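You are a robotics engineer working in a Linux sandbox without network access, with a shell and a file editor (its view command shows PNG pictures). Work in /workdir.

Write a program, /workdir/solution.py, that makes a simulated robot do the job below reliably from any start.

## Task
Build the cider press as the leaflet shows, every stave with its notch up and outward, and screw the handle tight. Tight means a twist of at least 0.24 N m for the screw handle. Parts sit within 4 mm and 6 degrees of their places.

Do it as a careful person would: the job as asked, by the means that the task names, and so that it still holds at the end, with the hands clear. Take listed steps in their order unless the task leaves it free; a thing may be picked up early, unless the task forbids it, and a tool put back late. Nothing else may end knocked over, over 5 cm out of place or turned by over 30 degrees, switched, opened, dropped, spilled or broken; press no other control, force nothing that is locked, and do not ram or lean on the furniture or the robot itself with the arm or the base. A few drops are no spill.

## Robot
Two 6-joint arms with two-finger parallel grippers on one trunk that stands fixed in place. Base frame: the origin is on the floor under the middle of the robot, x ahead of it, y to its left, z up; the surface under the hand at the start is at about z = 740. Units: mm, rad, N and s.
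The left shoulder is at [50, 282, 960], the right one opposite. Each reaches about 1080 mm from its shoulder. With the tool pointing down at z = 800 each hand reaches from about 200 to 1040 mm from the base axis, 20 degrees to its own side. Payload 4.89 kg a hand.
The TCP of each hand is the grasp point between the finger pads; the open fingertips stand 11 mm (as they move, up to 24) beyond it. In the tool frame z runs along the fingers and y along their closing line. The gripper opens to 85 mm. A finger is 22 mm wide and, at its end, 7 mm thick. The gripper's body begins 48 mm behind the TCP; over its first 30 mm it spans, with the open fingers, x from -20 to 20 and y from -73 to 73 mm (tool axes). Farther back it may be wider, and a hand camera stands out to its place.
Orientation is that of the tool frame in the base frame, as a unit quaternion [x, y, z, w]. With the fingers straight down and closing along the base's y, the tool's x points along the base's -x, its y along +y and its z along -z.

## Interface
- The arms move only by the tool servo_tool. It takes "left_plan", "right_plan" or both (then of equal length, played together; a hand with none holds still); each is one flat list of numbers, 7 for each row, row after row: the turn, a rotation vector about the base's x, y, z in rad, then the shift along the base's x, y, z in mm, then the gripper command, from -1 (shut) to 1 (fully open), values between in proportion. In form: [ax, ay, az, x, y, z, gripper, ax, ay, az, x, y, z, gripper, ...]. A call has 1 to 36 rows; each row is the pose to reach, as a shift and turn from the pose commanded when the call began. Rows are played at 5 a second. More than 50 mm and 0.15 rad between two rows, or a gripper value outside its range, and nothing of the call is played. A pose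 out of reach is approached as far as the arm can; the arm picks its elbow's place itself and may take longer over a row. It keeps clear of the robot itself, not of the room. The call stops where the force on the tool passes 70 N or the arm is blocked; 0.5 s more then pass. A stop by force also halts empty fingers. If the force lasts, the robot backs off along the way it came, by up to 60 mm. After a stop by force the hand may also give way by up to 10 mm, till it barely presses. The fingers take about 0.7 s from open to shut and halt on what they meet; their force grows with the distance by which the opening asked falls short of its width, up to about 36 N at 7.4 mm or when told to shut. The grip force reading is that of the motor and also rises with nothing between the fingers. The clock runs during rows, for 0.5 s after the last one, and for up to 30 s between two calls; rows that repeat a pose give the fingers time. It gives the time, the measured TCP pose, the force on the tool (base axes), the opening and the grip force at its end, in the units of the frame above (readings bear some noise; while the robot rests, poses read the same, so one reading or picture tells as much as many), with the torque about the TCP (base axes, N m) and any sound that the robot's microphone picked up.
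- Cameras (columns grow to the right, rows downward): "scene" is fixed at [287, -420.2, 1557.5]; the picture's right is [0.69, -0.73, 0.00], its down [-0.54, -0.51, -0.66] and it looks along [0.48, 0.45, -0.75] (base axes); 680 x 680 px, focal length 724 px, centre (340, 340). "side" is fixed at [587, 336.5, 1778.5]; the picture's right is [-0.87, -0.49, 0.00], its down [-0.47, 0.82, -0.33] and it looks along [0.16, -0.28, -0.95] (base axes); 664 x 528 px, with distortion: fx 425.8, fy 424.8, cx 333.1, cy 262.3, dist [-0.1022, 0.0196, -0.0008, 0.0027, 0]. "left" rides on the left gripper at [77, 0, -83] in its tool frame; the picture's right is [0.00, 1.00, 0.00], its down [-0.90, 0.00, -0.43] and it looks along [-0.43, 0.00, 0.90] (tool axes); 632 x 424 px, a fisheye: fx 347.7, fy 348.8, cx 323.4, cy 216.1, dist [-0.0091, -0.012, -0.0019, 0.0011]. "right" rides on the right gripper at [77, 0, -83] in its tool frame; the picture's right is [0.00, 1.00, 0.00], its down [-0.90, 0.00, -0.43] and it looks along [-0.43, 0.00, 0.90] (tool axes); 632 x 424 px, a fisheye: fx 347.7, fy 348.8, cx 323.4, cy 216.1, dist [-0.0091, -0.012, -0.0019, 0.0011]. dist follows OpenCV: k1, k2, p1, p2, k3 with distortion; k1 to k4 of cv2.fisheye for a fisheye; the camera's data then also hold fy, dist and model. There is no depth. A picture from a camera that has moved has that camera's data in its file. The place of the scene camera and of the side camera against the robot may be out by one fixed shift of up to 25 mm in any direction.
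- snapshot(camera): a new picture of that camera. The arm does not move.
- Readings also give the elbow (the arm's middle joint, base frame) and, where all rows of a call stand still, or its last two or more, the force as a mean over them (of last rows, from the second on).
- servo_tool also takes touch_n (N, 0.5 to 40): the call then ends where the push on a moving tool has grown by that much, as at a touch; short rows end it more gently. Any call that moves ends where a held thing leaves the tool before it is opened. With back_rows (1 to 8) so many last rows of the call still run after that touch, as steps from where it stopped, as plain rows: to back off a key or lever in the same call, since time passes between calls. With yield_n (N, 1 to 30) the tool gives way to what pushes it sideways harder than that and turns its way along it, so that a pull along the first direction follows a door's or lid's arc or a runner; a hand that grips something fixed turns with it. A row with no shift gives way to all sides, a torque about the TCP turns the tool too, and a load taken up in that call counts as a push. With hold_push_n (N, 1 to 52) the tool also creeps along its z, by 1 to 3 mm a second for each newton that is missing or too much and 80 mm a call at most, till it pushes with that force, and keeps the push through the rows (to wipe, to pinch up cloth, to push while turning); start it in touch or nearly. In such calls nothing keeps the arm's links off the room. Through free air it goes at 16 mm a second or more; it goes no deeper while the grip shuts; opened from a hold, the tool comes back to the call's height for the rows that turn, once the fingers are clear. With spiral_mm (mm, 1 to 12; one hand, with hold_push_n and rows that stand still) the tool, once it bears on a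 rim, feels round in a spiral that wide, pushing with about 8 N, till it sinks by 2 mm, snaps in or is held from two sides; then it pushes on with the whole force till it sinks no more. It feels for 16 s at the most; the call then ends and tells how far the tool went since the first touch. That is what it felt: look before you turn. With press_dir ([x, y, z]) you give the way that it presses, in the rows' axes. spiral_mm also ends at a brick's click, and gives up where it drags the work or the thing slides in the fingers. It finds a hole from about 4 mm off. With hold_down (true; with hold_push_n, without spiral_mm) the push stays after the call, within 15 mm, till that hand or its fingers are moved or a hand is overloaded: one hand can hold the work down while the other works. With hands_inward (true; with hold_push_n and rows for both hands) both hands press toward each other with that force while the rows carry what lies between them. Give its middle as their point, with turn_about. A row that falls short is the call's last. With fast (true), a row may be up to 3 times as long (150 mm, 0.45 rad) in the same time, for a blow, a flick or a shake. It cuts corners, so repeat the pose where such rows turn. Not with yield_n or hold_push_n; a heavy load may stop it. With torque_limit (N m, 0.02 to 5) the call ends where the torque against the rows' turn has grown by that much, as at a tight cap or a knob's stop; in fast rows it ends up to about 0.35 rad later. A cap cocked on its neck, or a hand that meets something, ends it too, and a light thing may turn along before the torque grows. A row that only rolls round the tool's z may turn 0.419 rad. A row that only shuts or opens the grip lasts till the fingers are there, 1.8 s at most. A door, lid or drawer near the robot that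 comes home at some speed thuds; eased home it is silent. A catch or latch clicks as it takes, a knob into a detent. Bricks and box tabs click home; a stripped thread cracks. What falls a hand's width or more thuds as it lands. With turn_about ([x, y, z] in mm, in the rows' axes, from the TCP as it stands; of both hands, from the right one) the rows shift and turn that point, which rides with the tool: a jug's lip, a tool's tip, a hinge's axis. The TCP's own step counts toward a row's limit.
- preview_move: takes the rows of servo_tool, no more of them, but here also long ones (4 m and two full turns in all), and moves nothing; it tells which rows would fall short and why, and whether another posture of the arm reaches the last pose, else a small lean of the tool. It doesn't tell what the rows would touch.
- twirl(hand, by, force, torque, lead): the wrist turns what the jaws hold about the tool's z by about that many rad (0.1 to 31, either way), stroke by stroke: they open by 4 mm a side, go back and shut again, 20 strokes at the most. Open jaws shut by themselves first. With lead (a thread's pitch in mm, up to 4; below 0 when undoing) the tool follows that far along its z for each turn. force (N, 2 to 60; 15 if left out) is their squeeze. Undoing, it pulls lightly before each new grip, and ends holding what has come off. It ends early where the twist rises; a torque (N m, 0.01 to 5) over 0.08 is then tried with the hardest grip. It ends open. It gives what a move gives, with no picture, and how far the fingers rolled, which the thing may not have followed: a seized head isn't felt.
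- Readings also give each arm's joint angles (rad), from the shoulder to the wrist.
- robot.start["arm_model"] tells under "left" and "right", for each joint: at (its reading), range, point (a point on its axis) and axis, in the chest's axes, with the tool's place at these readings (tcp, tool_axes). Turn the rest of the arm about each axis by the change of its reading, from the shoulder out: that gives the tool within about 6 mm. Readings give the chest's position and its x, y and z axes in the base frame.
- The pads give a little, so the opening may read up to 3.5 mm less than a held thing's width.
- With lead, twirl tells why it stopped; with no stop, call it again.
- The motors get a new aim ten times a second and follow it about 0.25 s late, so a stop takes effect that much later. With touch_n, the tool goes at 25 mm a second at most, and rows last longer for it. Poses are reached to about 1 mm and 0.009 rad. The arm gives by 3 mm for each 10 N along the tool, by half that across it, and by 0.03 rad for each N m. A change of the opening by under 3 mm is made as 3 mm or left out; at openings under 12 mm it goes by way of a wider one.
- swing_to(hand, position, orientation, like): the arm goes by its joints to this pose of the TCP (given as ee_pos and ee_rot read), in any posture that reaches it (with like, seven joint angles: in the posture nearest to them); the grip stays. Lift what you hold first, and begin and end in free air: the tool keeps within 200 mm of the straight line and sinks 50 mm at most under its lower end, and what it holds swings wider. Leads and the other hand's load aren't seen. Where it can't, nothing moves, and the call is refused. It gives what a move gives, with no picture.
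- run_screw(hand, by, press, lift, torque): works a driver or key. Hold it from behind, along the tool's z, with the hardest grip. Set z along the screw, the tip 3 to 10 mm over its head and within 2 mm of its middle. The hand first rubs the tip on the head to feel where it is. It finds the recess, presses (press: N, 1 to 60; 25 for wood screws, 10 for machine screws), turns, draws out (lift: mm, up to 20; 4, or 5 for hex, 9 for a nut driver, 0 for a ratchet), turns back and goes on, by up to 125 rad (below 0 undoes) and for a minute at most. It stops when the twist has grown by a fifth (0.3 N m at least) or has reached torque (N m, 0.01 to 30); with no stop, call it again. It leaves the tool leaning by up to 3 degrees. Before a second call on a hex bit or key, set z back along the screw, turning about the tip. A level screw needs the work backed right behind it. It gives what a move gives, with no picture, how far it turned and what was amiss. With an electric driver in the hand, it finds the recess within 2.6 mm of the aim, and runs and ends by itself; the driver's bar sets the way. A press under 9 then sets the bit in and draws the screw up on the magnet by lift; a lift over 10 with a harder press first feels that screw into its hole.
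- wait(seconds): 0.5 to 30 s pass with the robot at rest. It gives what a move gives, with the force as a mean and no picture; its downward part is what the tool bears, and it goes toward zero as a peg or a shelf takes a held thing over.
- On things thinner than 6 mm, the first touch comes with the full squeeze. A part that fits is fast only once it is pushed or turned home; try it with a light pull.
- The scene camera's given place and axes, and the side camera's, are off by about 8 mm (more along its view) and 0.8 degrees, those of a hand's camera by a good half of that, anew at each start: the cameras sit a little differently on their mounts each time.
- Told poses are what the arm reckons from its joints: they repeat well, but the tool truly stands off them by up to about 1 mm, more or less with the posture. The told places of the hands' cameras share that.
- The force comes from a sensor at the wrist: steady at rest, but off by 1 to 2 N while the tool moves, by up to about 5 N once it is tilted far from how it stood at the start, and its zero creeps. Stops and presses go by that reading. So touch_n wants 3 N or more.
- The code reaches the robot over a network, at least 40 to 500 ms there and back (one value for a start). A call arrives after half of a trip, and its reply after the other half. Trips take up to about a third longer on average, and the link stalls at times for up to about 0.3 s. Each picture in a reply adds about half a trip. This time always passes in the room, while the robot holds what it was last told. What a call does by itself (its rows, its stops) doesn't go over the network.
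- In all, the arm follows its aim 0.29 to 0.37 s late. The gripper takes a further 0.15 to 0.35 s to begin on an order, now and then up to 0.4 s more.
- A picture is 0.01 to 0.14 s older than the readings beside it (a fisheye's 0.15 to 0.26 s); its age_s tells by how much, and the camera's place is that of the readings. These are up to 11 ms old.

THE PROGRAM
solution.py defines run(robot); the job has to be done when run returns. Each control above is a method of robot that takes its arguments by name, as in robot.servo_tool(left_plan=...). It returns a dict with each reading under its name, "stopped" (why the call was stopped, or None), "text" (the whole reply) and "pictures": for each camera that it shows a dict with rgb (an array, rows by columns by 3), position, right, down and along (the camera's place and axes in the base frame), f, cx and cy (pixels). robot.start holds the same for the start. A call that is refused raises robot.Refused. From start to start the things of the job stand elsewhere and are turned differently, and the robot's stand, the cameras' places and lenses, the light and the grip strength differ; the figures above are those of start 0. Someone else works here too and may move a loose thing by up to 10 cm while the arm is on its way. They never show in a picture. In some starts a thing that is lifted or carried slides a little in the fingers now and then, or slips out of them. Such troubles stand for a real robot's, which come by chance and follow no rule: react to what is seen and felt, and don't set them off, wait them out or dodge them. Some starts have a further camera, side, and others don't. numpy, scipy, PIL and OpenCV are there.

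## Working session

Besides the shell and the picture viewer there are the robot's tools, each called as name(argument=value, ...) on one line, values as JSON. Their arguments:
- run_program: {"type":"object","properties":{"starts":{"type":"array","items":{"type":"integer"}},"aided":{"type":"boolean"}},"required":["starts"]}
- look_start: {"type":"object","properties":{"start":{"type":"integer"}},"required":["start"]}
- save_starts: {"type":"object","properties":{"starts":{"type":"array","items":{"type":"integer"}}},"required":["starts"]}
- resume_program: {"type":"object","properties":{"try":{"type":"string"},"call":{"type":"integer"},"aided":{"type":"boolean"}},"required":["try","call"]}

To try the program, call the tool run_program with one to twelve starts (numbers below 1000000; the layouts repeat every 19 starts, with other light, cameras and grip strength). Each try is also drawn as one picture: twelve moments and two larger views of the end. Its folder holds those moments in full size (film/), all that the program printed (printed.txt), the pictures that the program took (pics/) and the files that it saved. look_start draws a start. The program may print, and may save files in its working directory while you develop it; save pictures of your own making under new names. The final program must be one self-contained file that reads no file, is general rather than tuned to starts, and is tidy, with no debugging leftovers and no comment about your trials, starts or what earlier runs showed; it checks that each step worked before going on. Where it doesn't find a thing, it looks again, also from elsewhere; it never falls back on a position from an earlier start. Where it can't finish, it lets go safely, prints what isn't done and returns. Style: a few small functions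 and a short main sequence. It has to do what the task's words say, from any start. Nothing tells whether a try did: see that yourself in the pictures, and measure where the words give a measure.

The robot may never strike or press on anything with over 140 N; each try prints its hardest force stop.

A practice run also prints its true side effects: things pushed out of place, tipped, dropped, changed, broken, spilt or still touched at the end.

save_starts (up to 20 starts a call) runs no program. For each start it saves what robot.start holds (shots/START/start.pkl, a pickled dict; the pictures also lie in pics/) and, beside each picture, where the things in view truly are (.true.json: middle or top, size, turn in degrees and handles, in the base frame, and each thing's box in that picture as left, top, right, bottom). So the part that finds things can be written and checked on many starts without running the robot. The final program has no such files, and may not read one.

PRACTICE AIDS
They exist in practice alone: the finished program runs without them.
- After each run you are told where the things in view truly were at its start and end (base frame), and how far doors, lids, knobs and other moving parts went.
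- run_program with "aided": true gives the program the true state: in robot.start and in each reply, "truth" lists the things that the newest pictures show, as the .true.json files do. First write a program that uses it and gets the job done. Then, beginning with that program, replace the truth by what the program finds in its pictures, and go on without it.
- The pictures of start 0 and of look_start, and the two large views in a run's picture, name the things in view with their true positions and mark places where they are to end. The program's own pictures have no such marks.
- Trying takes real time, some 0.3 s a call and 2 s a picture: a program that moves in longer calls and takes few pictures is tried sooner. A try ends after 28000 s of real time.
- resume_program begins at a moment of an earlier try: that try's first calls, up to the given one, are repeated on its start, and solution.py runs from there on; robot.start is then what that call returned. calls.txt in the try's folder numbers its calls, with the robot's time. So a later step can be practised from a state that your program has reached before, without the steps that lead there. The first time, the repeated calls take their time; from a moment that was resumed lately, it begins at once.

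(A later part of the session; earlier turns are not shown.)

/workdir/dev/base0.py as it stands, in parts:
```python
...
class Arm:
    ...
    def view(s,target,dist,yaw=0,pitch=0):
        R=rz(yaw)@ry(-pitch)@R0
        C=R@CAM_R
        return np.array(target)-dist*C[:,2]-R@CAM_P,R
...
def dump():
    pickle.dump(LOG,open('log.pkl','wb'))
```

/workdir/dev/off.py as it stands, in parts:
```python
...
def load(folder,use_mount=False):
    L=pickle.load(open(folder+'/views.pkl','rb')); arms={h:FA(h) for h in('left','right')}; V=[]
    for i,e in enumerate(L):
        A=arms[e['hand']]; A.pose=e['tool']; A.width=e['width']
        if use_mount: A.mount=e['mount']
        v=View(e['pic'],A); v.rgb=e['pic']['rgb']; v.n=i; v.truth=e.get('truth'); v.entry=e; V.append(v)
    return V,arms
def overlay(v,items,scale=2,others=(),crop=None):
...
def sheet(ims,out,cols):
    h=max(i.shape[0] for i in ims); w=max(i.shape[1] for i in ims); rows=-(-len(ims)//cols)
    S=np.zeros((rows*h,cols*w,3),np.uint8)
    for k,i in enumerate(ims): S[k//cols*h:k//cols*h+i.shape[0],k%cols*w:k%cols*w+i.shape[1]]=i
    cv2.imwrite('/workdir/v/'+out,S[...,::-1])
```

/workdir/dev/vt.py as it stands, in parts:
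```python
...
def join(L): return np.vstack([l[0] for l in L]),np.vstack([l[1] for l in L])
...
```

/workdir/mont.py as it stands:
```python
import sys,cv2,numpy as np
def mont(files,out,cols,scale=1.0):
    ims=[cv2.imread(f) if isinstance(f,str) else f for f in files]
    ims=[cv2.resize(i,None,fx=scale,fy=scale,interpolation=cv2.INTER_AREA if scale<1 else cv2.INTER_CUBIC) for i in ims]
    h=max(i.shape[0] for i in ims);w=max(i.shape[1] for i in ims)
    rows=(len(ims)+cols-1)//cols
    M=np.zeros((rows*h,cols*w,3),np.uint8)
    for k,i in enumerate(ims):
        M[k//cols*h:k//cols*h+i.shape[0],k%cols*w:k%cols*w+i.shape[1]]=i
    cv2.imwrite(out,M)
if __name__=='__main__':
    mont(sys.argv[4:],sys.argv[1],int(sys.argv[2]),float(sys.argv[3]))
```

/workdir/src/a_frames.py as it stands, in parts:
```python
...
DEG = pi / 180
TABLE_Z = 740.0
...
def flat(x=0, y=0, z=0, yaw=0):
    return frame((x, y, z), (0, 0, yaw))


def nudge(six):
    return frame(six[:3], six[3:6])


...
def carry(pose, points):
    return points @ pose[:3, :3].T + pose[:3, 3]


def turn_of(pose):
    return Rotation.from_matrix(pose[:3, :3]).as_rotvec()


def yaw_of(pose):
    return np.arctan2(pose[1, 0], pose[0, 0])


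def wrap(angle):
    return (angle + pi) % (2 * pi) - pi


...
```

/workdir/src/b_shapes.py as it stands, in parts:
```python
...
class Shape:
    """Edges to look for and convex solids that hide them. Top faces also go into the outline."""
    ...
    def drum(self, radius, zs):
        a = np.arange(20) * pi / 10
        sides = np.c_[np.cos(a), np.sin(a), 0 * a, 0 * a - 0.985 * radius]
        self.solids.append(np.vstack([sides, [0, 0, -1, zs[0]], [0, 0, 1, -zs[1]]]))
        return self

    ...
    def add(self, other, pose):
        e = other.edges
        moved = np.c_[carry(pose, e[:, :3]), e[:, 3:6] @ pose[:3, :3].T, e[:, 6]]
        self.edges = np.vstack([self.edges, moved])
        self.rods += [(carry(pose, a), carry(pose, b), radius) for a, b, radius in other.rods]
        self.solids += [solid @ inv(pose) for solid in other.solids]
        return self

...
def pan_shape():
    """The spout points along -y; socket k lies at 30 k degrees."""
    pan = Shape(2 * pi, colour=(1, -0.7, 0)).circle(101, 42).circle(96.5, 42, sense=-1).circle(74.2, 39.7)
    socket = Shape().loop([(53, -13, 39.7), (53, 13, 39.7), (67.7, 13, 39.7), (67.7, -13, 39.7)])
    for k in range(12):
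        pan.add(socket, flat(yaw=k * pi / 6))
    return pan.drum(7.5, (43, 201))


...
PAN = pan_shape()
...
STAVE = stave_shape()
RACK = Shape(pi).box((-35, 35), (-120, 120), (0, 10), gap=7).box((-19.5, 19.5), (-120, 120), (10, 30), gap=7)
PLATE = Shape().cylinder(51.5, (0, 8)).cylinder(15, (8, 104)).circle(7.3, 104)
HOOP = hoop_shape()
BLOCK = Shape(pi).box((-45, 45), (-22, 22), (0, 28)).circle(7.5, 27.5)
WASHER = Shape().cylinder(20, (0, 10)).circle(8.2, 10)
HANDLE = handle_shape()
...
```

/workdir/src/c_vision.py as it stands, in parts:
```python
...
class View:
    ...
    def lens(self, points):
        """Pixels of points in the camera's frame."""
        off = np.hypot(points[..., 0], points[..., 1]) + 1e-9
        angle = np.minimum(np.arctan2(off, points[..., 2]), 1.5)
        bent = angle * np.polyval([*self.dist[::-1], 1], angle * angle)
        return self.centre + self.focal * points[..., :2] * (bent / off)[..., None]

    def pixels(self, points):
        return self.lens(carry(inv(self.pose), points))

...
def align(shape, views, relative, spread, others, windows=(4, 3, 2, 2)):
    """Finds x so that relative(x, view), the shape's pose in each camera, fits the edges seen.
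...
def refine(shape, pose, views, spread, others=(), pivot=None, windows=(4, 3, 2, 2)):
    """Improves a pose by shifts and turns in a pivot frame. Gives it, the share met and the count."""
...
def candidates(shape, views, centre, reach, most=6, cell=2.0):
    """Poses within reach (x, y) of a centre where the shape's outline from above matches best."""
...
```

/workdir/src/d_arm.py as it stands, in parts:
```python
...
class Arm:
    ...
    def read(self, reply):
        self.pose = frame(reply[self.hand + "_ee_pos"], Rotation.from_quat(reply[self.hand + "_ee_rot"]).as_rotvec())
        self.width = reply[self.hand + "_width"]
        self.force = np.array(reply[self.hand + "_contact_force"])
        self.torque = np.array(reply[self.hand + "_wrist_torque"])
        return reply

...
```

View /workdir/v/a.png

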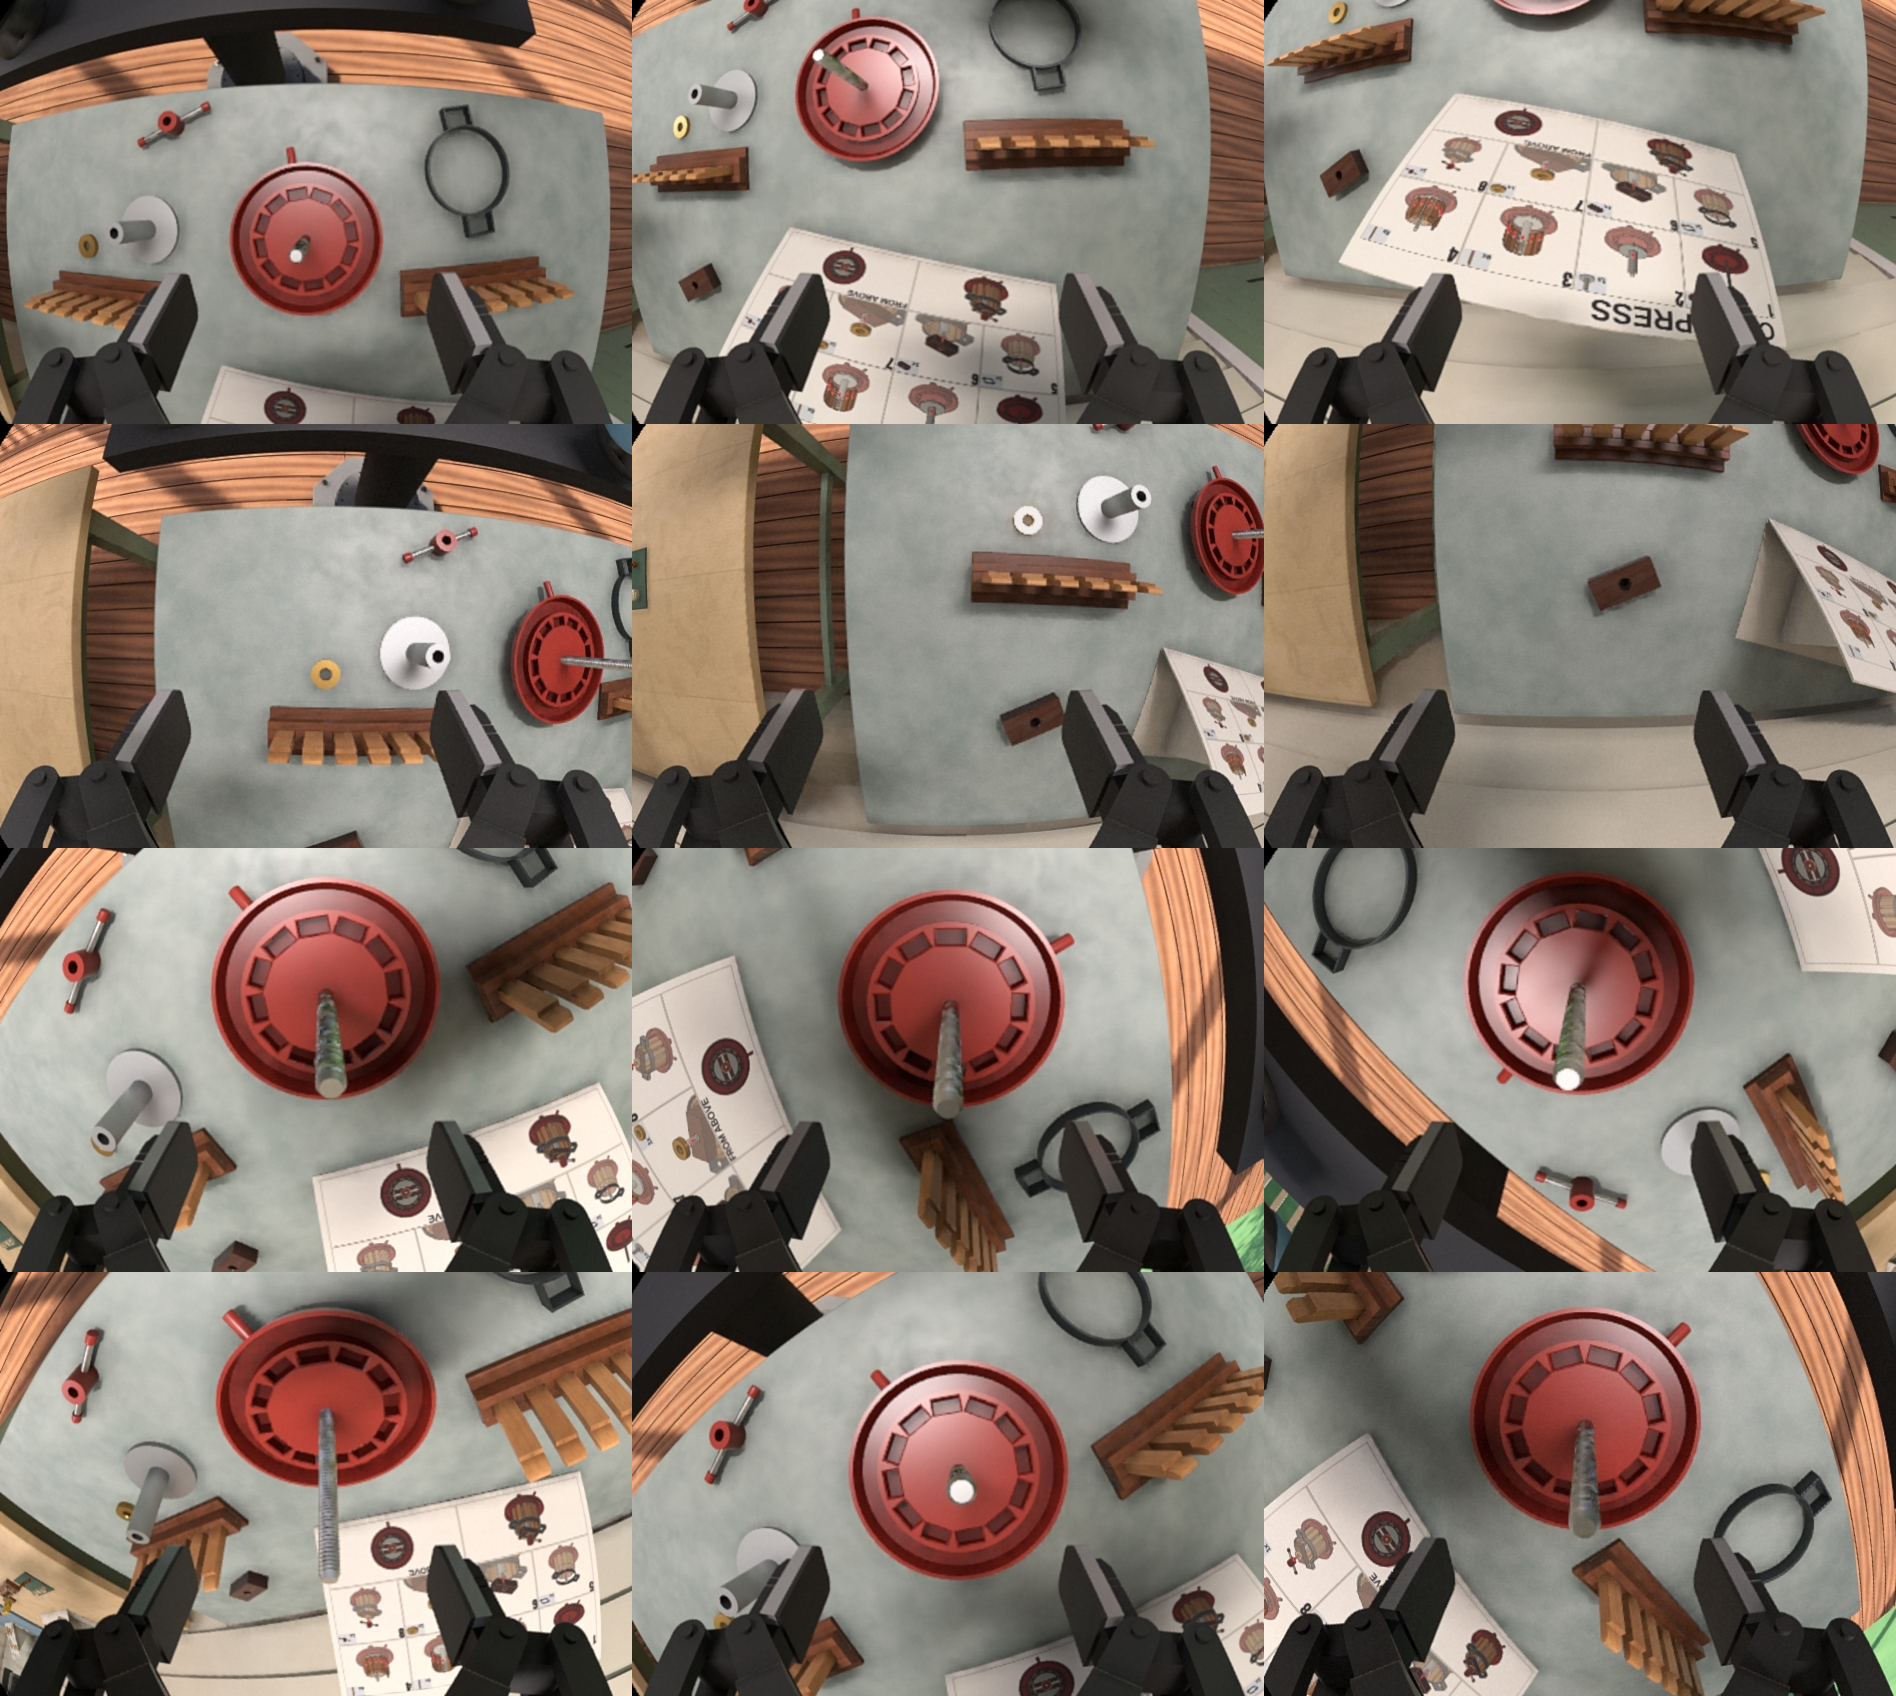

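```bash
cd /workdir && sed -i 's/pan = Shape(2 \* pi, colour=(1, -0.7, 0))/pan = Shape(pi \/ 6, colour=(1, -0.7, 0))/' src/b_shapes.py && cat > dev/cal.py <<'EOF'
exec(open('/workdir/dev/off.py').read())
import json
def truth(s):
    out={}
    for f in glob.glob(f'/workdir/shots/{s%19}/pics/*.true.json'):
        for t in json.load(open(f)) if isinstance(json.load(open(f)),list) else json.load(open(f))['things']:
            out[t['name']]=t
    return out
def calibrate(arm, views, pose):
    arm.mount=np.eye(4)
    corners = np.array([(70, 0, 40), (0, 70, 40), (-70, 0, 40), (0, -70, 40)])
    singles = [refine(PAN, candidates(PAN, [view], pose[:3, 3], (20, 20), 1, 1.5)[0], [view], (3, 3, 5, .01, .01, .02))[0] for view in views]
    print('   ',[ (np.round(s[:3,3],0).tolist(),round(yaw_of(s)/DEG,1)) for s in singles])
    yaw=np.angle(sum(np.exp(12j*yaw_of(s)) for s in singles))/12
    pose=flat(*pose[:3,3],yaw)
    spread = np.array([3, 3, 3, .01, .01, .01, 10, 10, 1.5, .002, .002, .02])
    def relative(x, view): return inv(view.pose @ nudge(x[:6])) @ pose @ nudge(x[6:])
    def misses(x):
        return np.concatenate([x]+[(view.lens(carry(relative(x*spread,view),corners))-view.pixels(carry(flat(*s[:3,3],yaw+wrap(12*(yaw_of(s)-yaw))/12),corners))).ravel() for view,s in zip(views,singles)])
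    x=least_squares(misses,np.zeros(12),loss='soft_l1').x*spread
    arm.mount,pose=nudge(x[:6]),pose@nudge(x[6:])
    x,share,count=align(PAN,views,relative,spread,[],(3,2,2,1.5))
    arm.mount,pose=arm.mount@nudge(x[:6]),pose@nudge(x[6:])
    return pose,share,count
if __name__=='__main__':
  res={}
  for s in (0,1,2,3,4,5,6,7,9,10,11,12):
    V,arms=load(f'runs/005_start{s}'); t=time.time()
    p=candidates(PAN,V[:6],(600,0,TABLE_Z),(400,350),1,3.)[0]
    print('==',s,p[:3,3],round(time.time()-t,1))
    for h,vs in (('left',V[6:11]),('right',V[11:16])):
        t=time.time()
        q,share,count=calibrate(arms[h],vs,p)
        per=np.array([(inv(q)@refine(PAN,q,[v],(2,2,2,1e-4,1e-4,.01),windows=(2,2))[0])[:3,3] for v in vs])
        print(h,q[:3,3],turn_of(q)/DEG,round(share,2),count,'mount',arms[h].mount[:3,3],turn_of(arms[h].mount)/DEG,'dev',abs(per).max(0),round(time.time()-t,1))
        res[s,h]=(arms[h].mount,q)
  pickle.dump(res,open('dev/cal.pkl','wb'))
EOF
python3 dev/cal.py; cat tab.py
```

```text
== 0 [762.  93. 740.] 0.2
    [([764.0, 97.0, 745.0], np.float64(4.8)), ([767.0, 99.0, 745.0], np.float64(4.7)), ([763.0, 100.0, 745.0], np.float64(4.4)), ([762.0, 98.0, 744.0], np.float64(4.8)), ([765.0, 96.0, 744.0], np.float64(4.6))]
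left [764.53  99.14 740.44] [-0.03  0.03  4.91] 0.92 2730 mount [ 2.52 -4.05  3.83] [-0.38 -0.02 -0.25] dev [0.1  0.06 0.34] 0.5
    [([764.0, 96.0, 742.0], np.float64(4.5)), ([769.0, 102.0, 741.0], np.float64(4.6)), ([759.0, 101.0, 741.0], np.float64(4.4)), ([764.0, 96.0, 739.0], np.float64(4.2)), ([765.0, 95.0, 743.0], np.float64(4.8))]
right [763.9  100.81 740.27] [-0.05 -0.01  4.87] 0.91 2665 mount [1.65 3.06 2.4 ] [ 0.13  0.52 -0.19] dev [0.12 0.18 0.36] 0.5
== 1 [483. 174. 740.] 0.2
    [([483.0, 179.0, 739.0], np.float64(10.0)), ([492.0, 181.0, 739.0], np.float64(10.2)), ([483.0, 188.0, 738.0], np.float64(10.0)), ([484.0, 179.0, 738.0], np.float64(9.9)), ([483.0, 180.0, 739.0], np.float64(10.1))]
left [487.1  183.42 739.67] [ 0.03 -0.02  9.72] 0.94 2760 mount [ 4.47  2.01 -0.3 ] [0.12 0.1  0.4 ] dev [0.04 0.08 0.25] 0.5
    [([490.0, 172.0, 743.0], np.float64(9.7)), ([497.0, 186.0, 743.0], np.float64(9.7)), ([478.0, 181.0, 743.0], np.float64(9.5)), ([490.0, 172.0, 741.0], np.float64(9.2)), ([491.0, 173.0, 746.0], np.float64(9.8))]
right [487.61 181.91 741.5 ] [ 0.05 -0.03  9.89] 0.94 2759 mount [4.26 5.65 4.54] [ 0.14  0.6  -0.06] dev [0.1  0.06 0.09] 0.5
== 2 [465. -36. 740.] 0.2
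    [([474.0, -40.0, 734.0], np.float64(28.8)), ([464.0, -27.0, 734.0], np.float64(-1.0)), ([459.0, -47.0, 733.0], np.float64(28.7)), ([474.0, -41.0, 738.0], np.float64(-0.8)), ([471.0, -38.0, 731.0], np.float64(28.7))]
left [463.24 -37.51 739.69] [-0.01 -0.11 -1.01] 0.92 2761 mount [-3.99 -4.71 -9.26] [ 0.04 -0.29 -0.28] dev [0.38 0.21 0.31] 0.5
    [([463.0, -34.0, 734.0], np.float64(28.9)), ([462.0, -39.0, 733.0], np.float64(28.9)), ([469.0, -37.0, 734.0], np.float64(28.6)), ([466.0, -32.0, 735.0], np.float64(-1.2)), ([462.0, -36.0, 734.0], np.float64(28.6))]
right [464.93 -37.45 740.65] [ 0.01 -0.03 -1.24] 0.91 2763 mount [-2.67  2.53 -6.7 ] [ 0.14 -0.12 -0.08] dev [0.1  0.07 0.37] 0.5
== 3 [546.  48. 740.] 0.2
    [([541.0, 50.0, 744.0], np.float64(11.7)), ([549.0, 50.0, 745.0], np.float64(11.8)), ([542.0, 58.0, 744.0], np.float64(11.5)), ([540.0, 51.0, 744.0], np.float64(11.5)), ([542.0, 49.0, 745.0], np.float64(11.9))]
left [545.19  53.23 740.02] [ 0.03 -0.04 12.18] 0.93 2754 mount [ 3.17 -0.36  4.64] [ 0.11  0.4  -0.29] dev [0.12 0.11 0.2 ] 0.5
    [([548.0, 54.0, 741.0], np.float64(12.5)), ([545.0, 57.0, 740.0], np.float64(12.6)), ([545.0, 53.0, 740.0], np.float64(12.4)), ([547.0, 55.0, 741.0], np.float64(12.4)), ([548.0, 54.0, 740.0], np.float64(12.5))]
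right [545.58  54.8  740.89] [-0.02 -0.06 12.96] 0.94 2759 mount [ 0.22  0.87 -0.45] [ 0.32  0.33 -0.38] dev [0.2  0.24 0.21] 0.5
== 4 [444. 102. 740.] 0.2
    [([445.0, 101.0, 741.0], np.float64(8.4)), ([446.0, 99.0, 741.0], np.float64(8.4)), ([448.0, 102.0, 741.0], np.float64(8.2)), ([445.0, 101.0, 740.0], np.float64(8.3)), ([446.0, 102.0, 741.0], np.float64(8.3))]
left [446.68 100.53 740.05] [ 0.07 -0.07  7.85] 0.91 2754 mount [0.1  0.2  1.19] [-0.19 -0.03  0.54] dev [0.13 0.16 0.32] 0.5
    [([441.0, 94.0, 743.0], np.float64(7.4)), ([449.0, 97.0, 743.0], np.float64(7.2)), ([440.0, 103.0, 743.0], np.float64(7.4)), ([441.0, 94.0, 740.0], np.float64(7.5)), ([442.0, 95.0, 745.0], np.float64(7.3))]
right [444.14  98.96 740.36] [0.1  0.06 7.72] 0.93 2758 mount [0.69 3.91 4.8 ] [-0.02  0.04 -0.37] dev [0.17 0.16 0.19] 0.5
== 5 [420. -15. 740.] 0.2
    [([417.0, -12.0, 739.0], np.float64(8.7)), ([423.0, -13.0, 739.0], np.float64(8.8)), ([419.0, -7.0, 739.0], np.float64(8.7)), ([417.0, -12.0, 739.0], np.float64(8.5)), ([417.0, -12.0, 740.0], np.float64(8.8))]
left [420.23 -10.18 739.71] [0.11 0.03 8.76] 0.94 2758 mount [0.6  1.07 0.06] [0.06 0.48 0.15] dev [0.09 0.23 0.33] 0.5
    [([413.0, -9.0, 749.0], np.float64(9.1)), ([420.0, -15.0, 749.0], np.float64(9.2)), ([420.0, -4.0, 749.0], np.float64(9.1)), ([411.0, -12.0, 746.0], np.float64(8.9)), ([415.0, -7.0, 750.0], np.float64(9.2))]
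right [418.88  -9.38 739.87] [-0.    0.    8.69] 0.93 2746 mount [-3.96 -0.31  9.63] [ 0.06 -0.13  0.38] dev [0.11 0.13 0.34] 0.5
== 6 [624.  42. 740.] 0.2
    [([627.0, 43.0, 742.0], np.float64(3.6)), ([627.0, 43.0, 743.0], np.float64(3.7)), ([627.0, 44.0, 742.0], np.float64(3.7)), ([626.0, 44.0, 742.0], np.float64(3.5)), ([628.0, 43.0, 742.0], np.float64(3.8))]
left [627.25  43.25 739.94] [ 0.13 -0.1   3.39] 0.9 2754 mount [-1.59 -1.35  2.38] [-0.11  0.26  0.37] dev [0.25 0.12 0.4 ] 0.5
    [([628.0, 42.0, 741.0], np.float64(4.3)), ([627.0, 43.0, 741.0], np.float64(4.3)), ([627.0, 42.0, 741.0], np.float64(4.2)), ([627.0, 42.0, 741.0], np.float64(4.0)), ([628.0, 43.0, 740.0], np.float64(4.6))]
right [627.21  42.36 739.58] [0.05 0.01 3.93] 0.9 2753 mount [-3.2  -0.98  1.  ] [-0.02  0.48  0.62] dev [0.14 0.18 0.25] 0.5
== 7 [537.  87. 740.] 0.2
    [([536.0, 91.0, 747.0], np.float64(21.8)), ([541.0, 85.0, 747.0], np.float64(22.1)), ([542.0, 94.0, 747.0], np.float64(21.7)), ([534.0, 92.0, 744.0], np.float64(22.0)), ([538.0, 89.0, 748.0], np.float64(21.9))]
left [540.79  89.7  739.81] [ 0.01 -0.02 -7.87] 0.93 2749 mount [ 3.38 -0.7   7.89] [-0.35 -0.17 -0.3 ] dev [0.1  0.06 0.24] 0.5
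    [([537.0, 90.0, 736.0], np.float64(22.1)), ([539.0, 86.0, 736.0], np.float64(22.2)), ([541.0, 91.0, 736.0], np.float64(22.1)), ([539.0, 91.0, 736.0], np.float64(22.3)), ([536.0, 88.0, 736.0], np.float64(22.1))]
right [539.83  88.67 741.62] [ 0.07 -0.01 -7.77] 0.95 2757 mount [-1.67  2.34 -5.05] [-0.25 -0.14 -0.14] dev [0.06 0.08 0.23] 0.5
== 9 [825.  72. 740.] 0.2
    [([828.0, 75.0, 742.0], np.float64(26.0)), ([831.0, 75.0, 743.0], np.float64(26.0)), ([828.0, 78.0, 742.0], np.float64(25.8)), ([826.0, 75.0, 742.0], np.float64(25.8)), ([828.0, 75.0, 742.0], np.float64(26.1))]
left [829.27  76.05 740.28] [-0.02 -0.23 -4.04] 0.9 2725 mount [ 0.14 -1.61  2.2 ] [-0.27  0.28  0.12] dev [0.31 0.12 0.31] 0.5
    [([827.0, 74.0, 736.0], np.float64(26.3)), ([830.0, 75.0, 736.0], np.float64(26.4)), ([826.0, 77.0, 736.0], np.float64(26.4)), ([828.0, 74.0, 736.0], np.float64(26.1)), ([825.0, 73.0, 737.0], np.float64(26.3))]
right [827.98  75.7  739.26] [ 0.18 -0.21 -3.79] 0.94 2526 mount [ 0.45  2.6  -1.79] [-0.09  0.1   0.2 ] dev [0.25 0.18 0.14] 0.5
== 10 [378. 132. 740.] 0.2
    [([375.0, 138.0, 747.0], np.float64(5.0)), ([382.0, 132.0, 747.0], np.float64(5.3)), ([382.0, 143.0, 746.0], np.float64(5.0)), ([374.0, 139.0, 744.0], np.float64(5.1)), ([377.0, 136.0, 748.0], np.float64(5.3))]
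left [381.07 137.2  739.97] [ 0.09 -0.04  5.27] 0.93 2754 mount [1.09 1.29 7.86] [0.02 0.45 0.06] dev [0.06 0.11 0.28] 0.5
    [([381.0, 131.0, 749.0], np.float64(6.1)), ([384.0, 137.0, 749.0], np.float64(5.8)), ([376.0, 135.0, 749.0], np.float64(5.8)), ([379.0, 128.0, 747.0], np.float64(5.9)), ([382.0, 134.0, 750.0], np.float64(5.8))]
right [380.08 135.12 740.  ] [0.06 0.02 5.4 ] 0.92 2749 mount [ 3.19 -1.08  9.59] [-0.02 -0.2   0.47] dev [0.14 0.09 0.3 ] 0.5
== 11 [681. 102. 740.] 0.2
    [([691.0, 100.0, 737.0], np.float64(24.6)), ([687.0, 97.0, 737.0], np.float64(24.5)), ([693.0, 95.0, 738.0], np.float64(24.4)), ([692.0, 100.0, 738.0], np.float64(24.9)), ([690.0, 101.0, 737.0], np.float64(24.3))]
left [689.83  96.72 740.39] [ 0.12 -0.04 -5.72] 0.91 2756 mount [-0.79 -0.33 -2.75] [-0.36 -0.48  0.05] dev [0.19 0.07 0.14] 0.5
    [([678.0, 92.0, 742.0], np.float64(24.3)), ([692.0, 88.0, 742.0], np.float64(24.3)), ([684.0, 105.0, 742.0], np.float64(24.2)), ([679.0, 92.0, 737.0], np.float64(24.4)), ([679.0, 92.0, 744.0], np.float64(24.3))]
right [686.37  95.64 741.53] [ 0.02  0.05 -5.43] 0.92 2730 mount [-2.64  5.09  3.58] [-0.5   0.07 -0.22] dev [0.37 0.14 0.76] 0.5
== 12 [480.  51. 740.] 0.2
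    [([478.0, 58.0, 744.0], np.float64(18.7)), ([479.0, 58.0, 744.0], np.float64(19.0)), ([478.0, 59.0, 743.0], np.float64(18.5)), ([477.0, 59.0, 743.0], np.float64(18.6)), ([479.0, 58.0, 744.0], np.float64(19.0))]
left [478.35  58.63 739.84] [ -0.    -0.03 -11.35] 0.91 2753 mount [-1.53  0.02  3.91] [0.31 0.29 0.31] dev [0.08 0.02 0.32] 0.5
    [([483.0, 50.0, 742.0], np.float64(18.2)), ([483.0, 62.0, 742.0], np.float64(18.0)), ([472.0, 53.0, 742.0], np.float64(18.0)), ([483.0, 51.0, 741.0], np.float64(18.1)), ([484.0, 50.0, 742.0], np.float64(18.1))]
right [478.48  56.65 740.86] [  0.04  -0.08 -11.03] 0.92 2757 mount [6.55 2.38 1.66] [ 0.28  0.35 -0.83] dev [0.27 0.16 0.26] 0.5
import json,glob,pickle,numpy as np
for s in range(19):
    T={}
    for f in glob.glob(f'shots/{s}/pics/*.true.json'):
        for t in json.load(open(f))['things']:
            T[(t['name'],tuple(t['centre']))]=t
    d=pickle.load(open(f'shots/{s}/start.pkl','rb'))
    print('==',s,list(d['pictures']),d['left_ee_pos'],d['left_ee_rot'],d['right_ee_pos'],d['chest position'],d['chest axes'][0])
    st=[t for t in T.values() if t['name']=='basket stave']
    st.sort(key=lambda t:-t['centre'][1])
    for t in T.values():
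        if t['name']!='basket stave': print('  ',t['name'],t['centre'],t['size'],t['yaw'],t['foot_top_z'])
    print('   staves',len(st),[(t['centre'][0],t['centre'][1],t['yaw']) for t in st][::1], st[0]['size'],st[0]['foot_top_z'])
```

```bash
cd /workdir && cat > dev/det.py <<'EOF'
exec(open('/workdir/dev/off.py').read())
import json
def truth(s):
    T={}
    for f in glob.glob(f'/workdir/shots/{s%19}/pics/*.true.json'):
        for t in json.load(open(f))['things']: T[(t['name'],tuple(t['centre']))]=t
    return list(T.values())
cal=pickle.load(open('dev/cal.pkl','rb'))
SLOTS=[flat(0,38*k-95,10) for k in range(6)]
FULL=Shape(2*pi).add(RACK,flat())
for sl in SLOTS: FULL.add(STAVE,sl)
if __name__=='__main__':
  for s in map(int,sys.argv[1:]):
    V,arms=load(f'runs/005_start{s}')
    for h in arms: arms[h].mount=cal[s,h][0]
    pan=cal[s,'left'][1]
    others=Shape().add(Shape().drum(101,(0,42)).drum(7,(0,200)),pan).solids
    print('==',s); items=[]
    for name,sh,n in (('rack',FULL,2),('hoop',HOOP,1),('plate',PLATE,1),('block',BLOCK,1),('handle',HANDLE,1),('washer',WASHER,1)):
        t=time.time()
        C=candidates(sh,V[:6],(600,0,TABLE_Z),(400,620),8 if n==2 else 6,2.5)
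        t1=time.time()-t
        R=[refine(sh,c,V[:6],(4,4,1,1e-3,1e-3,.05),others) for c in C]
        print(name,round(t1,1),round(time.time()-t,1),' | '.join(f'{r[0][0,3]:.0f},{r[0][1,3]:.0f},{yaw_of(r[0])/DEG:.0f} {r[1]:.2f}/{r[2]}' for r in R))
        R.sort(key=lambda r:-r[1])
        for r in R[:n]: items.append((sh,r[0])); others=others+Shape().add(sh,r[0]).solids
    sheet([overlay(v,items,1.5,others=[]) for v in V[:6]],f'det{s}.png',2)
EOF
python3 dev/det.py 0 1 2 3 4 5 6 7 9 10 11 12
```

```text
== 0
rack 7.0 7.7 835,-227,-179 0.74/2972 | 853,351,165 0.76/2182 | 343,491,177 0.40/982 | 344,518,-3 0.43/1031 | 220,586,-0 0.45/762 | 203,-297,0 0.27/1548 | 374,371,-3 0.36/1517 | 345,550,177 0.43/1030
hoop 1.6 2.2 679,373,100 0.65/1680 | 681,355,100 0.34/1881 | 694,373,110 0.31/1677 | 660,364,114 0.33/1724 | 771,107,97 0.29/73 | 755,97,109 0.00/6
plate 0.4 0.8 713,-131,0 0.73/1348 | 670,379,-0 0.29/831 | 692,374,-0 0.27/801 | 660,364,0 0.23/854 | 689,-348,0 0.24/1403 | 678,357,-0 0.22/663
block 0.6 0.7 688,-355,21 0.75/570 | 839,-530,90 0.28/155 | 802,-529,92 0.34/167 | 671,444,12 0.37/235 | 906,-533,90 0.33/175 | 717,-533,89 0.36/214
handle 0.3 0.5 608,-257,51 0.59/804 | 661,441,39 0.28/239 | 825,105,144 0.00/7 | 820,73,54 0.00/0 | 703,95,126 0.27/15 | 740,42,126 0.00/8
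washer 0.2 0.4 613,-80,0 0.82/509 | 664,454,-0 0.32/63 | 609,-251,-0 0.35/280 | 698,295,0 0.30/267 | 716,-341,0 0.47/70 | 720,-132,0 0.00/0
== 1
rack 7.6 8.2 564,437,-177 0.81/1937 | 587,-149,179 0.77/3657 | 204,-300,0 0.30/1548 | 204,-334,0 0.31/1524 | 203,-317,0 0.29/1567 | 566,400,-177 0.62/1959 | 203,-257,0 0.30/1600 | 204,-282,0 0.30/1594
hoop 1.5 1.9 390,421,11 0.72/971 | 392,404,17 0.33/1058 | 405,419,15 0.30/1029 | 394,435,176 0.30/927 | 497,191,135 0.28/29 | 478,187,70 0.00/2
plate 0.4 0.6 475,-62,-0 0.90/1224 | 401,422,-0 0.18/487 | 398,406,-0 0.22/478 | 383,423,-0 0.22/527 | 380,441,-0 0.15/506 | 394,440,-0 0.17/523
block 0.6 0.7 792,-174,113 0.79/413 | 206,-535,92 0.60/127 | 320,393,101 0.24/178 | 290,-535,61 0.57/120 | 783,-154,113 0.50/426 | 301,-514,60 0.57/120
handle 0.3 0.5 316,-20,35 0.62/373 | 322,395,143 0.38/145 | 545,-452,36 0.35/241 | 542,163,36 0.17/12 | 203,-562,37 0.46/134 | 325,-556,56 0.37/153
washer 0.2 0.3 503,-189,-0 0.90/484 | 473,434,-0 0.31/125 | 314,402,0 0.39/88 | 315,-28,0 0.34/114 | 495,-71,-0 0.48/202 | 786,360,-0 0.38/307
== 2
rack 7.2 7.8 742,256,-179 0.71/2795 | 749,-240,174 0.81/3214 | 238,-363,-180 0.44/1554 | 237,-331,-180 0.40/1624 | 309,553,177 0.41/863 | 308,517,-0 0.41/901 | 250,570,177 0.50/709 | 199,548,-177 0.40/727
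hoop 1.4 1.9 531,242,34 0.65/2400 | 539,225,20 0.37/2430 | 546,242,40 0.33/2394 | 453,-40,121 0.50/34 | 475,-35,102 0.00/8 | 522,226,39 0.32/2410
plate 0.4 0.7 454,-226,-0 0.86/1142 | 526,239,-0 0.30/1213 | 544,241,-0 0.26/1074 | 527,257,0 0.22/1272 | 538,225,-0 0.30/1201 | 511,241,0 0.23/1114
block 0.5 0.6 562,-514,74 0.88/362 | 421,576,91 0.32/221 | 385,577,89 0.43/240 | 459,579,90 0.40/221 | 812,577,89 0.46/167 | 777,576,88 0.49/203
handle 0.3 0.5 444,-372,36 0.66/544 | 518,-6,163 0.39/28 | 562,-511,125 0.30/273 | 873,-259,18 0.39/561 | 518,-70,54 0.00/0 | 429,-90,108 0.58/12
washer 0.2 0.3 600,-271,-0 0.91/608 | 465,201,-0 0.47/169 | 600,291,-0 0.33/203 | 924,-65,0 0.40/227 | 449,-231,0 0.18/85 | 852,-64,0 0.41/307
== 3
rack 7.6 8.2 622,-237,175 0.57/4033 | 596,342,-164 0.70/2725 | 214,-569,-180 0.36/750 | 214,-540,-180 0.37/810 | 214,-588,-180 0.33/732 | 213,-508,3 0.34/964 | 211,-467,3 0.31/1081 | 209,-392,0 0.29/1342
hoop 1.5 1.9 384,349,175 0.55/1340 | 380,332,162 0.33/1423 | 553,56,95 0.42/12 | 535,55,74 0.00/4 | 402,348,77 0.29/1384 | 390,364,164 0.35/1251
plate 0.4 0.7 477,-158,0 0.65/1256 | 385,362,-0 0.25/663 | 368,351,0 0.24/539 | 394,337,-0 0.22/474 | 375,334,-0 0.24/575 | 403,364,-0 0.22/627
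block 0.6 0.7 451,-374,69 0.80/416 | 308,-572,71 0.42/127 | 301,-591,72 0.61/147 | 785,-573,87 0.50/167 | 816,-572,92 0.37/147 | 712,-575,89 0.44/214
handle 0.3 0.5 357,-299,37 0.69/453 | 788,53,143 0.46/460 | 308,335,36 0.37/298 | 380,-109,55 0.27/548 | 603,35,54 0.00/3 | 454,-368,126 0.26/341
washer 0.2 0.3 372,-130,0 0.74/407 | 357,-304,0 0.16/125 | 466,341,-0 0.33/167 | 293,353,0 0.45/122 | 860,56,0 0.38/235 | 348,-330,0 0.41/137
== 4
rack 7.7 8.3 607,391,-175 0.81/2322 | 585,-170,-162 0.72/4034 | 610,353,-175 0.61/2596 | 604,429,-175 0.64/2130 | 250,371,0 0.21/1248 | 250,333,0 0.22/1383 | 249,405,1 0.24/1111 | 248,355,-1 0.21/1314
hoop 1.4 1.8 424,408,163 0.72/1082 | 424,389,156 0.35/1196 | 429,422,176 0.34/1026 | 442,405,142 0.32/1222 | 457,106,133 0.00/7 | 438,105,71 0.00/8
plate 0.4 0.7 445,-103,-0 0.75/1218 | 428,398,-0 0.20/515 | 431,419,-0 0.24/591 | 409,-361,0 0.32/958 | 424,381,0 0.26/675 | 410,-379,-0 0.29/908
block 0.6 0.7 405,-380,160 0.78/372 | 265,-546,65 0.59/120 | 280,-514,64 0.43/117 | 828,-527,99 0.32/146 | 368,-578,92 0.37/229 | 367,-559,91 0.31/220
handle 0.3 0.5 380,-248,129 0.56/517 | 355,417,38 0.33/181 | 302,-114,127 0.33/362 | 251,-605,124 0.38/139 | 991,233,35 0.19/350 | 504,109,143 0.35/20
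washer 0.2 0.3 291,-133,-0 0.78/272 | 344,427,-0 0.44/61 | 503,380,-0 0.53/155 | 817,-513,0 0.35/102 | 288,-602,-0 0.42/103 | 994,366,0 0.27/295
== 5
rack 7.4 8.1 528,284,168 0.78/2472 | 537,-303,-177 0.77/2934 | 520,247,168 0.62/2769 | 534,-265,-177 0.63/3287 | 536,321,168 0.65/2205 | 539,-341,-177 0.64/2643 | 244,296,-0 0.29/1399 | 245,342,-0 0.27/1303
hoop 1.4 1.9 327,255,36 0.77/1427 | 336,236,21 0.37/1523 | 345,252,43 0.34/1498 | 409,-11,98 0.00/8 | 425,-4,159 0.00/9 | 320,239,42 0.34/1401
plate 0.4 0.7 409,-199,0 0.92/1094 | 320,254,-0 0.29/724 | 338,258,-0 0.28/599 | 338,243,0 0.34/636 | 342,275,0 0.28/642 | 323,275,-0 0.28/704
block 0.6 0.7 427,-408,81 0.89/331 | 332,622,91 0.45/202 | 254,623,94 0.47/120 | 203,-178,90 0.52/223 | 289,622,89 0.55/135 | 203,187,90 0.52/223
handle 0.3 0.5 280,-295,57 0.73/396 | 480,1,145 0.33/21 | 475,-33,36 0.00/7 | 958,160,125 0.23/410 | 435,-209,54 0.35/380 | 427,-72,54 0.29/14
washer 0.2 0.3 596,-58,0 0.93/509 | 394,309,-0 0.45/142 | 266,207,0 0.34/125 | 972,79,0 0.33/257 | 264,-319,0 0.25/119 | 431,-206,-0 0.40/226
== 6
rack 7.8 8.4 722,-206,175 0.55/3192 | 657,297,173 0.60/3076 | 240,329,180 0.40/1358 | 239,-533,-3 0.44/845 | 237,-331,-179 0.39/1509 | 238,-513,-3 0.35/893 | 242,-492,-3 0.42/951 | 244,-458,-3 0.42/1079
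hoop 1.4 1.9 460,291,74 0.75/1867 | 460,274,78 0.34/1976 | 477,281,60 0.35/1979 | 630,47,147 0.00/0 | 477,298,88 0.30/1877 | 443,291,88 0.30/1864
plate 0.4 0.7 602,-206,-0 0.59/1689 | 460,292,-0 0.26/952 | 475,287,-0 0.18/752 | 445,296,-0 0.21/830 | 461,307,-0 0.26/921 | 645,-427,0 0.25/858
block 0.6 0.7 644,-426,142 0.70/354 | 847,-574,91 0.36/160 | 917,-567,118 0.46/98 | 815,-574,92 0.31/179 | 891,-574,90 0.40/120 | 507,-579,88 0.50/303
handle 0.3 0.5 453,-300,36 0.48/568 | 868,-70,33 0.37/361 | 877,115,38 0.39/376 | 660,-7,54 0.00/6 | 875,132,93 0.41/398 | 575,8,126 0.00/0
washer 0.2 0.3 469,62,0 0.79/407 | 451,-303,0 0.42/197 | 433,215,0 0.29/192 | 887,133,0 0.39/311 | 424,-561,0 0.38/204 | 888,-46,0 0.26/225
== 7
rack 7.2 7.8 638,434,-174 0.83/2121 | 662,-225,169 0.76/3749 | 238,-524,-4 0.41/879 | 220,-524,-0 0.36/920 | 275,-332,178 0.43/1545 | 220,-548,180 0.38/788 | 271,-432,178 0.40/1107 | 201,-530,-2 0.37/913
hoop 1.4 1.9 465,373,84 0.76/1378 | 482,370,96 0.35/1401 | 464,355,84 0.34/1489 | 448,370,98 0.33/1400 | 553,92,95 0.00/8 | 533,93,105 0.28/47
plate 0.4 0.7 514,-155,-0 0.88/1362 | 458,378,-0 0.20/740 | 477,370,-0 0.20/594 | 458,360,0 0.21/577 | 474,359,-0 0.18/566 | 479,389,-0 0.23/688
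block 0.6 0.6 425,-324,96 0.83/426 | 332,-529,86 0.39/184 | 296,-5,90 0.37/258 | 262,-581,83 0.45/120 | 339,-438,90 0.27/232 | 319,-577,68 0.47/181
handle 0.3 0.5 399,-126,38 0.69/555 | 353,-215,52 0.31/444 | 479,443,34 0.30/250 | 771,-67,91 0.35/465 | 599,83,36 0.58/19 | 479,96,55 0.00/8
washer 0.2 0.3 345,-242,-0 0.96/334 | 482,453,0 0.33/121 | 500,-123,0 0.35/231 | 465,455,-0 0.21/112 | 397,-122,-0 0.29/184 | 464,293,0 0.46/240
== 9
rack 7.3 7.8 836,-187,-177 0.74/2849 | 352,-572,-3 0.46/1186 | 355,-517,-3 0.44/1147 | 310,-521,178 0.39/838 | 353,-554,-2 0.46/1173 | 310,-539,178 0.40/830 | 354,-536,-3 0.44/1153 | 352,-592,-3 0.48/1238
hoop 1.4 1.7 651,448,88 0.66/1309 | 667,442,98 0.30/1277 | 633,443,102 0.33/1380 | 650,430,88 0.33/1364 | 842,80,109 0.00/9 | 822,75,109 0.00/5
plate 0.4 0.7 713,-112,0 0.75/1326 | 660,455,-0 0.26/633 | 641,453,-0 0.32/636 | 654,435,-0 0.24/478 | 638,438,0 0.23/480 | 716,-286,0 0.29/1245
block 0.6 0.7 720,-296,56 0.90/554 | 841,-528,92 0.36/132 | 647,517,-1 0.36/261 | 908,-531,91 0.38/168 | 665,517,178 0.38/253 | 261,504,89 0.44/120
handle 0.3 0.4 590,-158,35 0.59/808 | 888,102,162 0.00/6 | 780,115,54 0.00/0 | 892,72,54 0.00/2 | 865,128,162 0.00/0 | 654,359,130 0.25/468
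washer 0.2 0.3 647,125,0 0.81/508 | 655,368,0 0.34/206 | 653,529,-0 0.29/70 | 766,-512,-0 0.39/163 | 594,-153,0 0.38/243 | 805,-512,-0 0.36/127
== 10
rack 7.5 8.2 560,389,174 0.77/1909 | 566,-162,161 0.79/3940 | 556,351,174 0.57/2088 | 563,427,174 0.58/1864 | 205,-251,-0 0.22/1560 | 205,-281,-0 0.25/1556 | 247,-215,-1 0.21/1708 | 205,-234,0 0.24/1590
hoop 1.4 1.8 373,425,131 0.70/884 | 390,428,141 0.33/897 | 375,406,128 0.32/930 | 388,445,144 0.36/837 | 368,142,71 0.00/5 | 393,410,65 0.32/954
plate 0.4 0.6 392,-194,-0 0.83/1122 | 384,424,-0 0.23/378 | 366,433,-0 0.33/462 | 380,411,-0 0.27/308 | 386,442,0 0.26/429 | 371,446,0 0.24/397
block 0.5 0.7 569,39,107 0.79/524 | 302,-519,88 0.41/120 | 331,479,37 0.35/145 | 573,26,108 0.47/500 | 202,-179,90 0.48/223 | 246,-203,90 0.43/254
handle 0.3 0.4 259,-171,34 0.68/295 | 435,113,18 0.37/19 | 320,168,18 0.00/9 | 371,-50,52 0.29/535 | 721,66,35 0.39/681 | 315,138,144 0.00/9
washer 0.2 0.3 364,-67,0 0.86/402 | 425,366,-0 0.34/101 | 324,489,-0 0.30/43 | 290,-560,0 0.48/102 | 252,-167,0 0.51/77 | 763,-464,0 0.44/220
== 11
rack 7.9 8.6 763,-170,-180 0.73/3059 | 652,378,-170 0.62/2302 | 279,-521,0 0.31/914 | 762,-132,-180 0.63/2947 | 327,-365,-2 0.37/1571 | 202,-301,-0 0.26/1519 | 202,-256,-0 0.25/1521 | 259,-522,-3 0.40/921
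hoop 1.5 1.9 460,368,127 0.57/1373 | 459,352,123 0.32/1471 | 476,373,114 0.31/1361 | 695,102,120 0.00/6 | 443,358,112 0.28/1384 | 679,96,102 0.61/23
plate 0.4 0.6 549,-113,-0 0.77/1504 | 453,371,-0 0.26/797 | 470,376,-0 0.31/812 | 449,356,-0 0.32/834 | 470,360,-0 0.34/854 | 480,112,0 0.22/1247
block 0.5 0.6 479,111,19 0.73/447 | 416,427,40 0.28/250 | 203,494,87 0.48/120 | 387,370,84 0.28/281 | 348,-577,78 0.49/199 | 358,-529,78 0.48/202
handle 0.3 0.5 558,-279,141 0.60/695 | 863,-62,37 0.34/317 | 422,423,54 0.38/283 | 413,-193,36 0.26/529 | 748,93,54 0.00/3 | 478,106,144 0.29/370
washer 0.2 0.3 410,-189,-0 0.83/403 | 409,432,-0 0.39/204 | 505,304,-0 0.36/413 | 558,-272,0 0.27/251 | 868,-63,0 0.42/234 | 778,-70,0 0.00/0
== 12
rack 7.1 7.7 693,356,165 0.67/2787 | 577,-296,-175 0.71/3208 | 202,-321,-0 0.27/1562 | 703,393,166 0.59/2453 | 242,-570,-3 0.41/795 | 202,-357,-1 0.29/1474 | 203,-340,-1 0.28/1515 | 203,-284,0 0.24/1599
hoop 1.4 1.8 499,356,82 0.63/1538 | 513,355,85 0.29/1648 | 497,338,81 0.33/1669 | 468,58,88 0.00/8 | 482,354,94 0.31/1556 | 514,338,67 0.24/1759
plate 0.4 0.7 694,-9,0 0.79/1399 | 496,354,-0 0.19/771 | 514,356,-0 0.18/629 | 481,362,-0 0.15/702 | 495,340,-0 0.17/689 | 491,372,-0 0.14/801
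block 0.6 0.7 458,-365,134 0.90/418 | 342,-484,91 0.17/206 | 296,-11,90 0.40/287 | 518,427,173 0.30/235 | 495,429,175 0.25/206 | 334,-576,76 0.48/195
handle 0.3 0.5 359,-198,36 0.64/470 | 516,425,34 0.29/238 | 856,-41,87 0.37/336 | 938,-43,127 0.26/245 | 931,-70,19 0.32/254 | 538,44,36 0.38/24
washer 0.2 0.3 515,-112,0 0.90/454 | 519,437,-0 0.35/105 | 947,-56,0 0.33/187 | 494,277,0 0.41/278 | 871,-11,-0 0.28/205 | 508,438,-0 0.32/96
```

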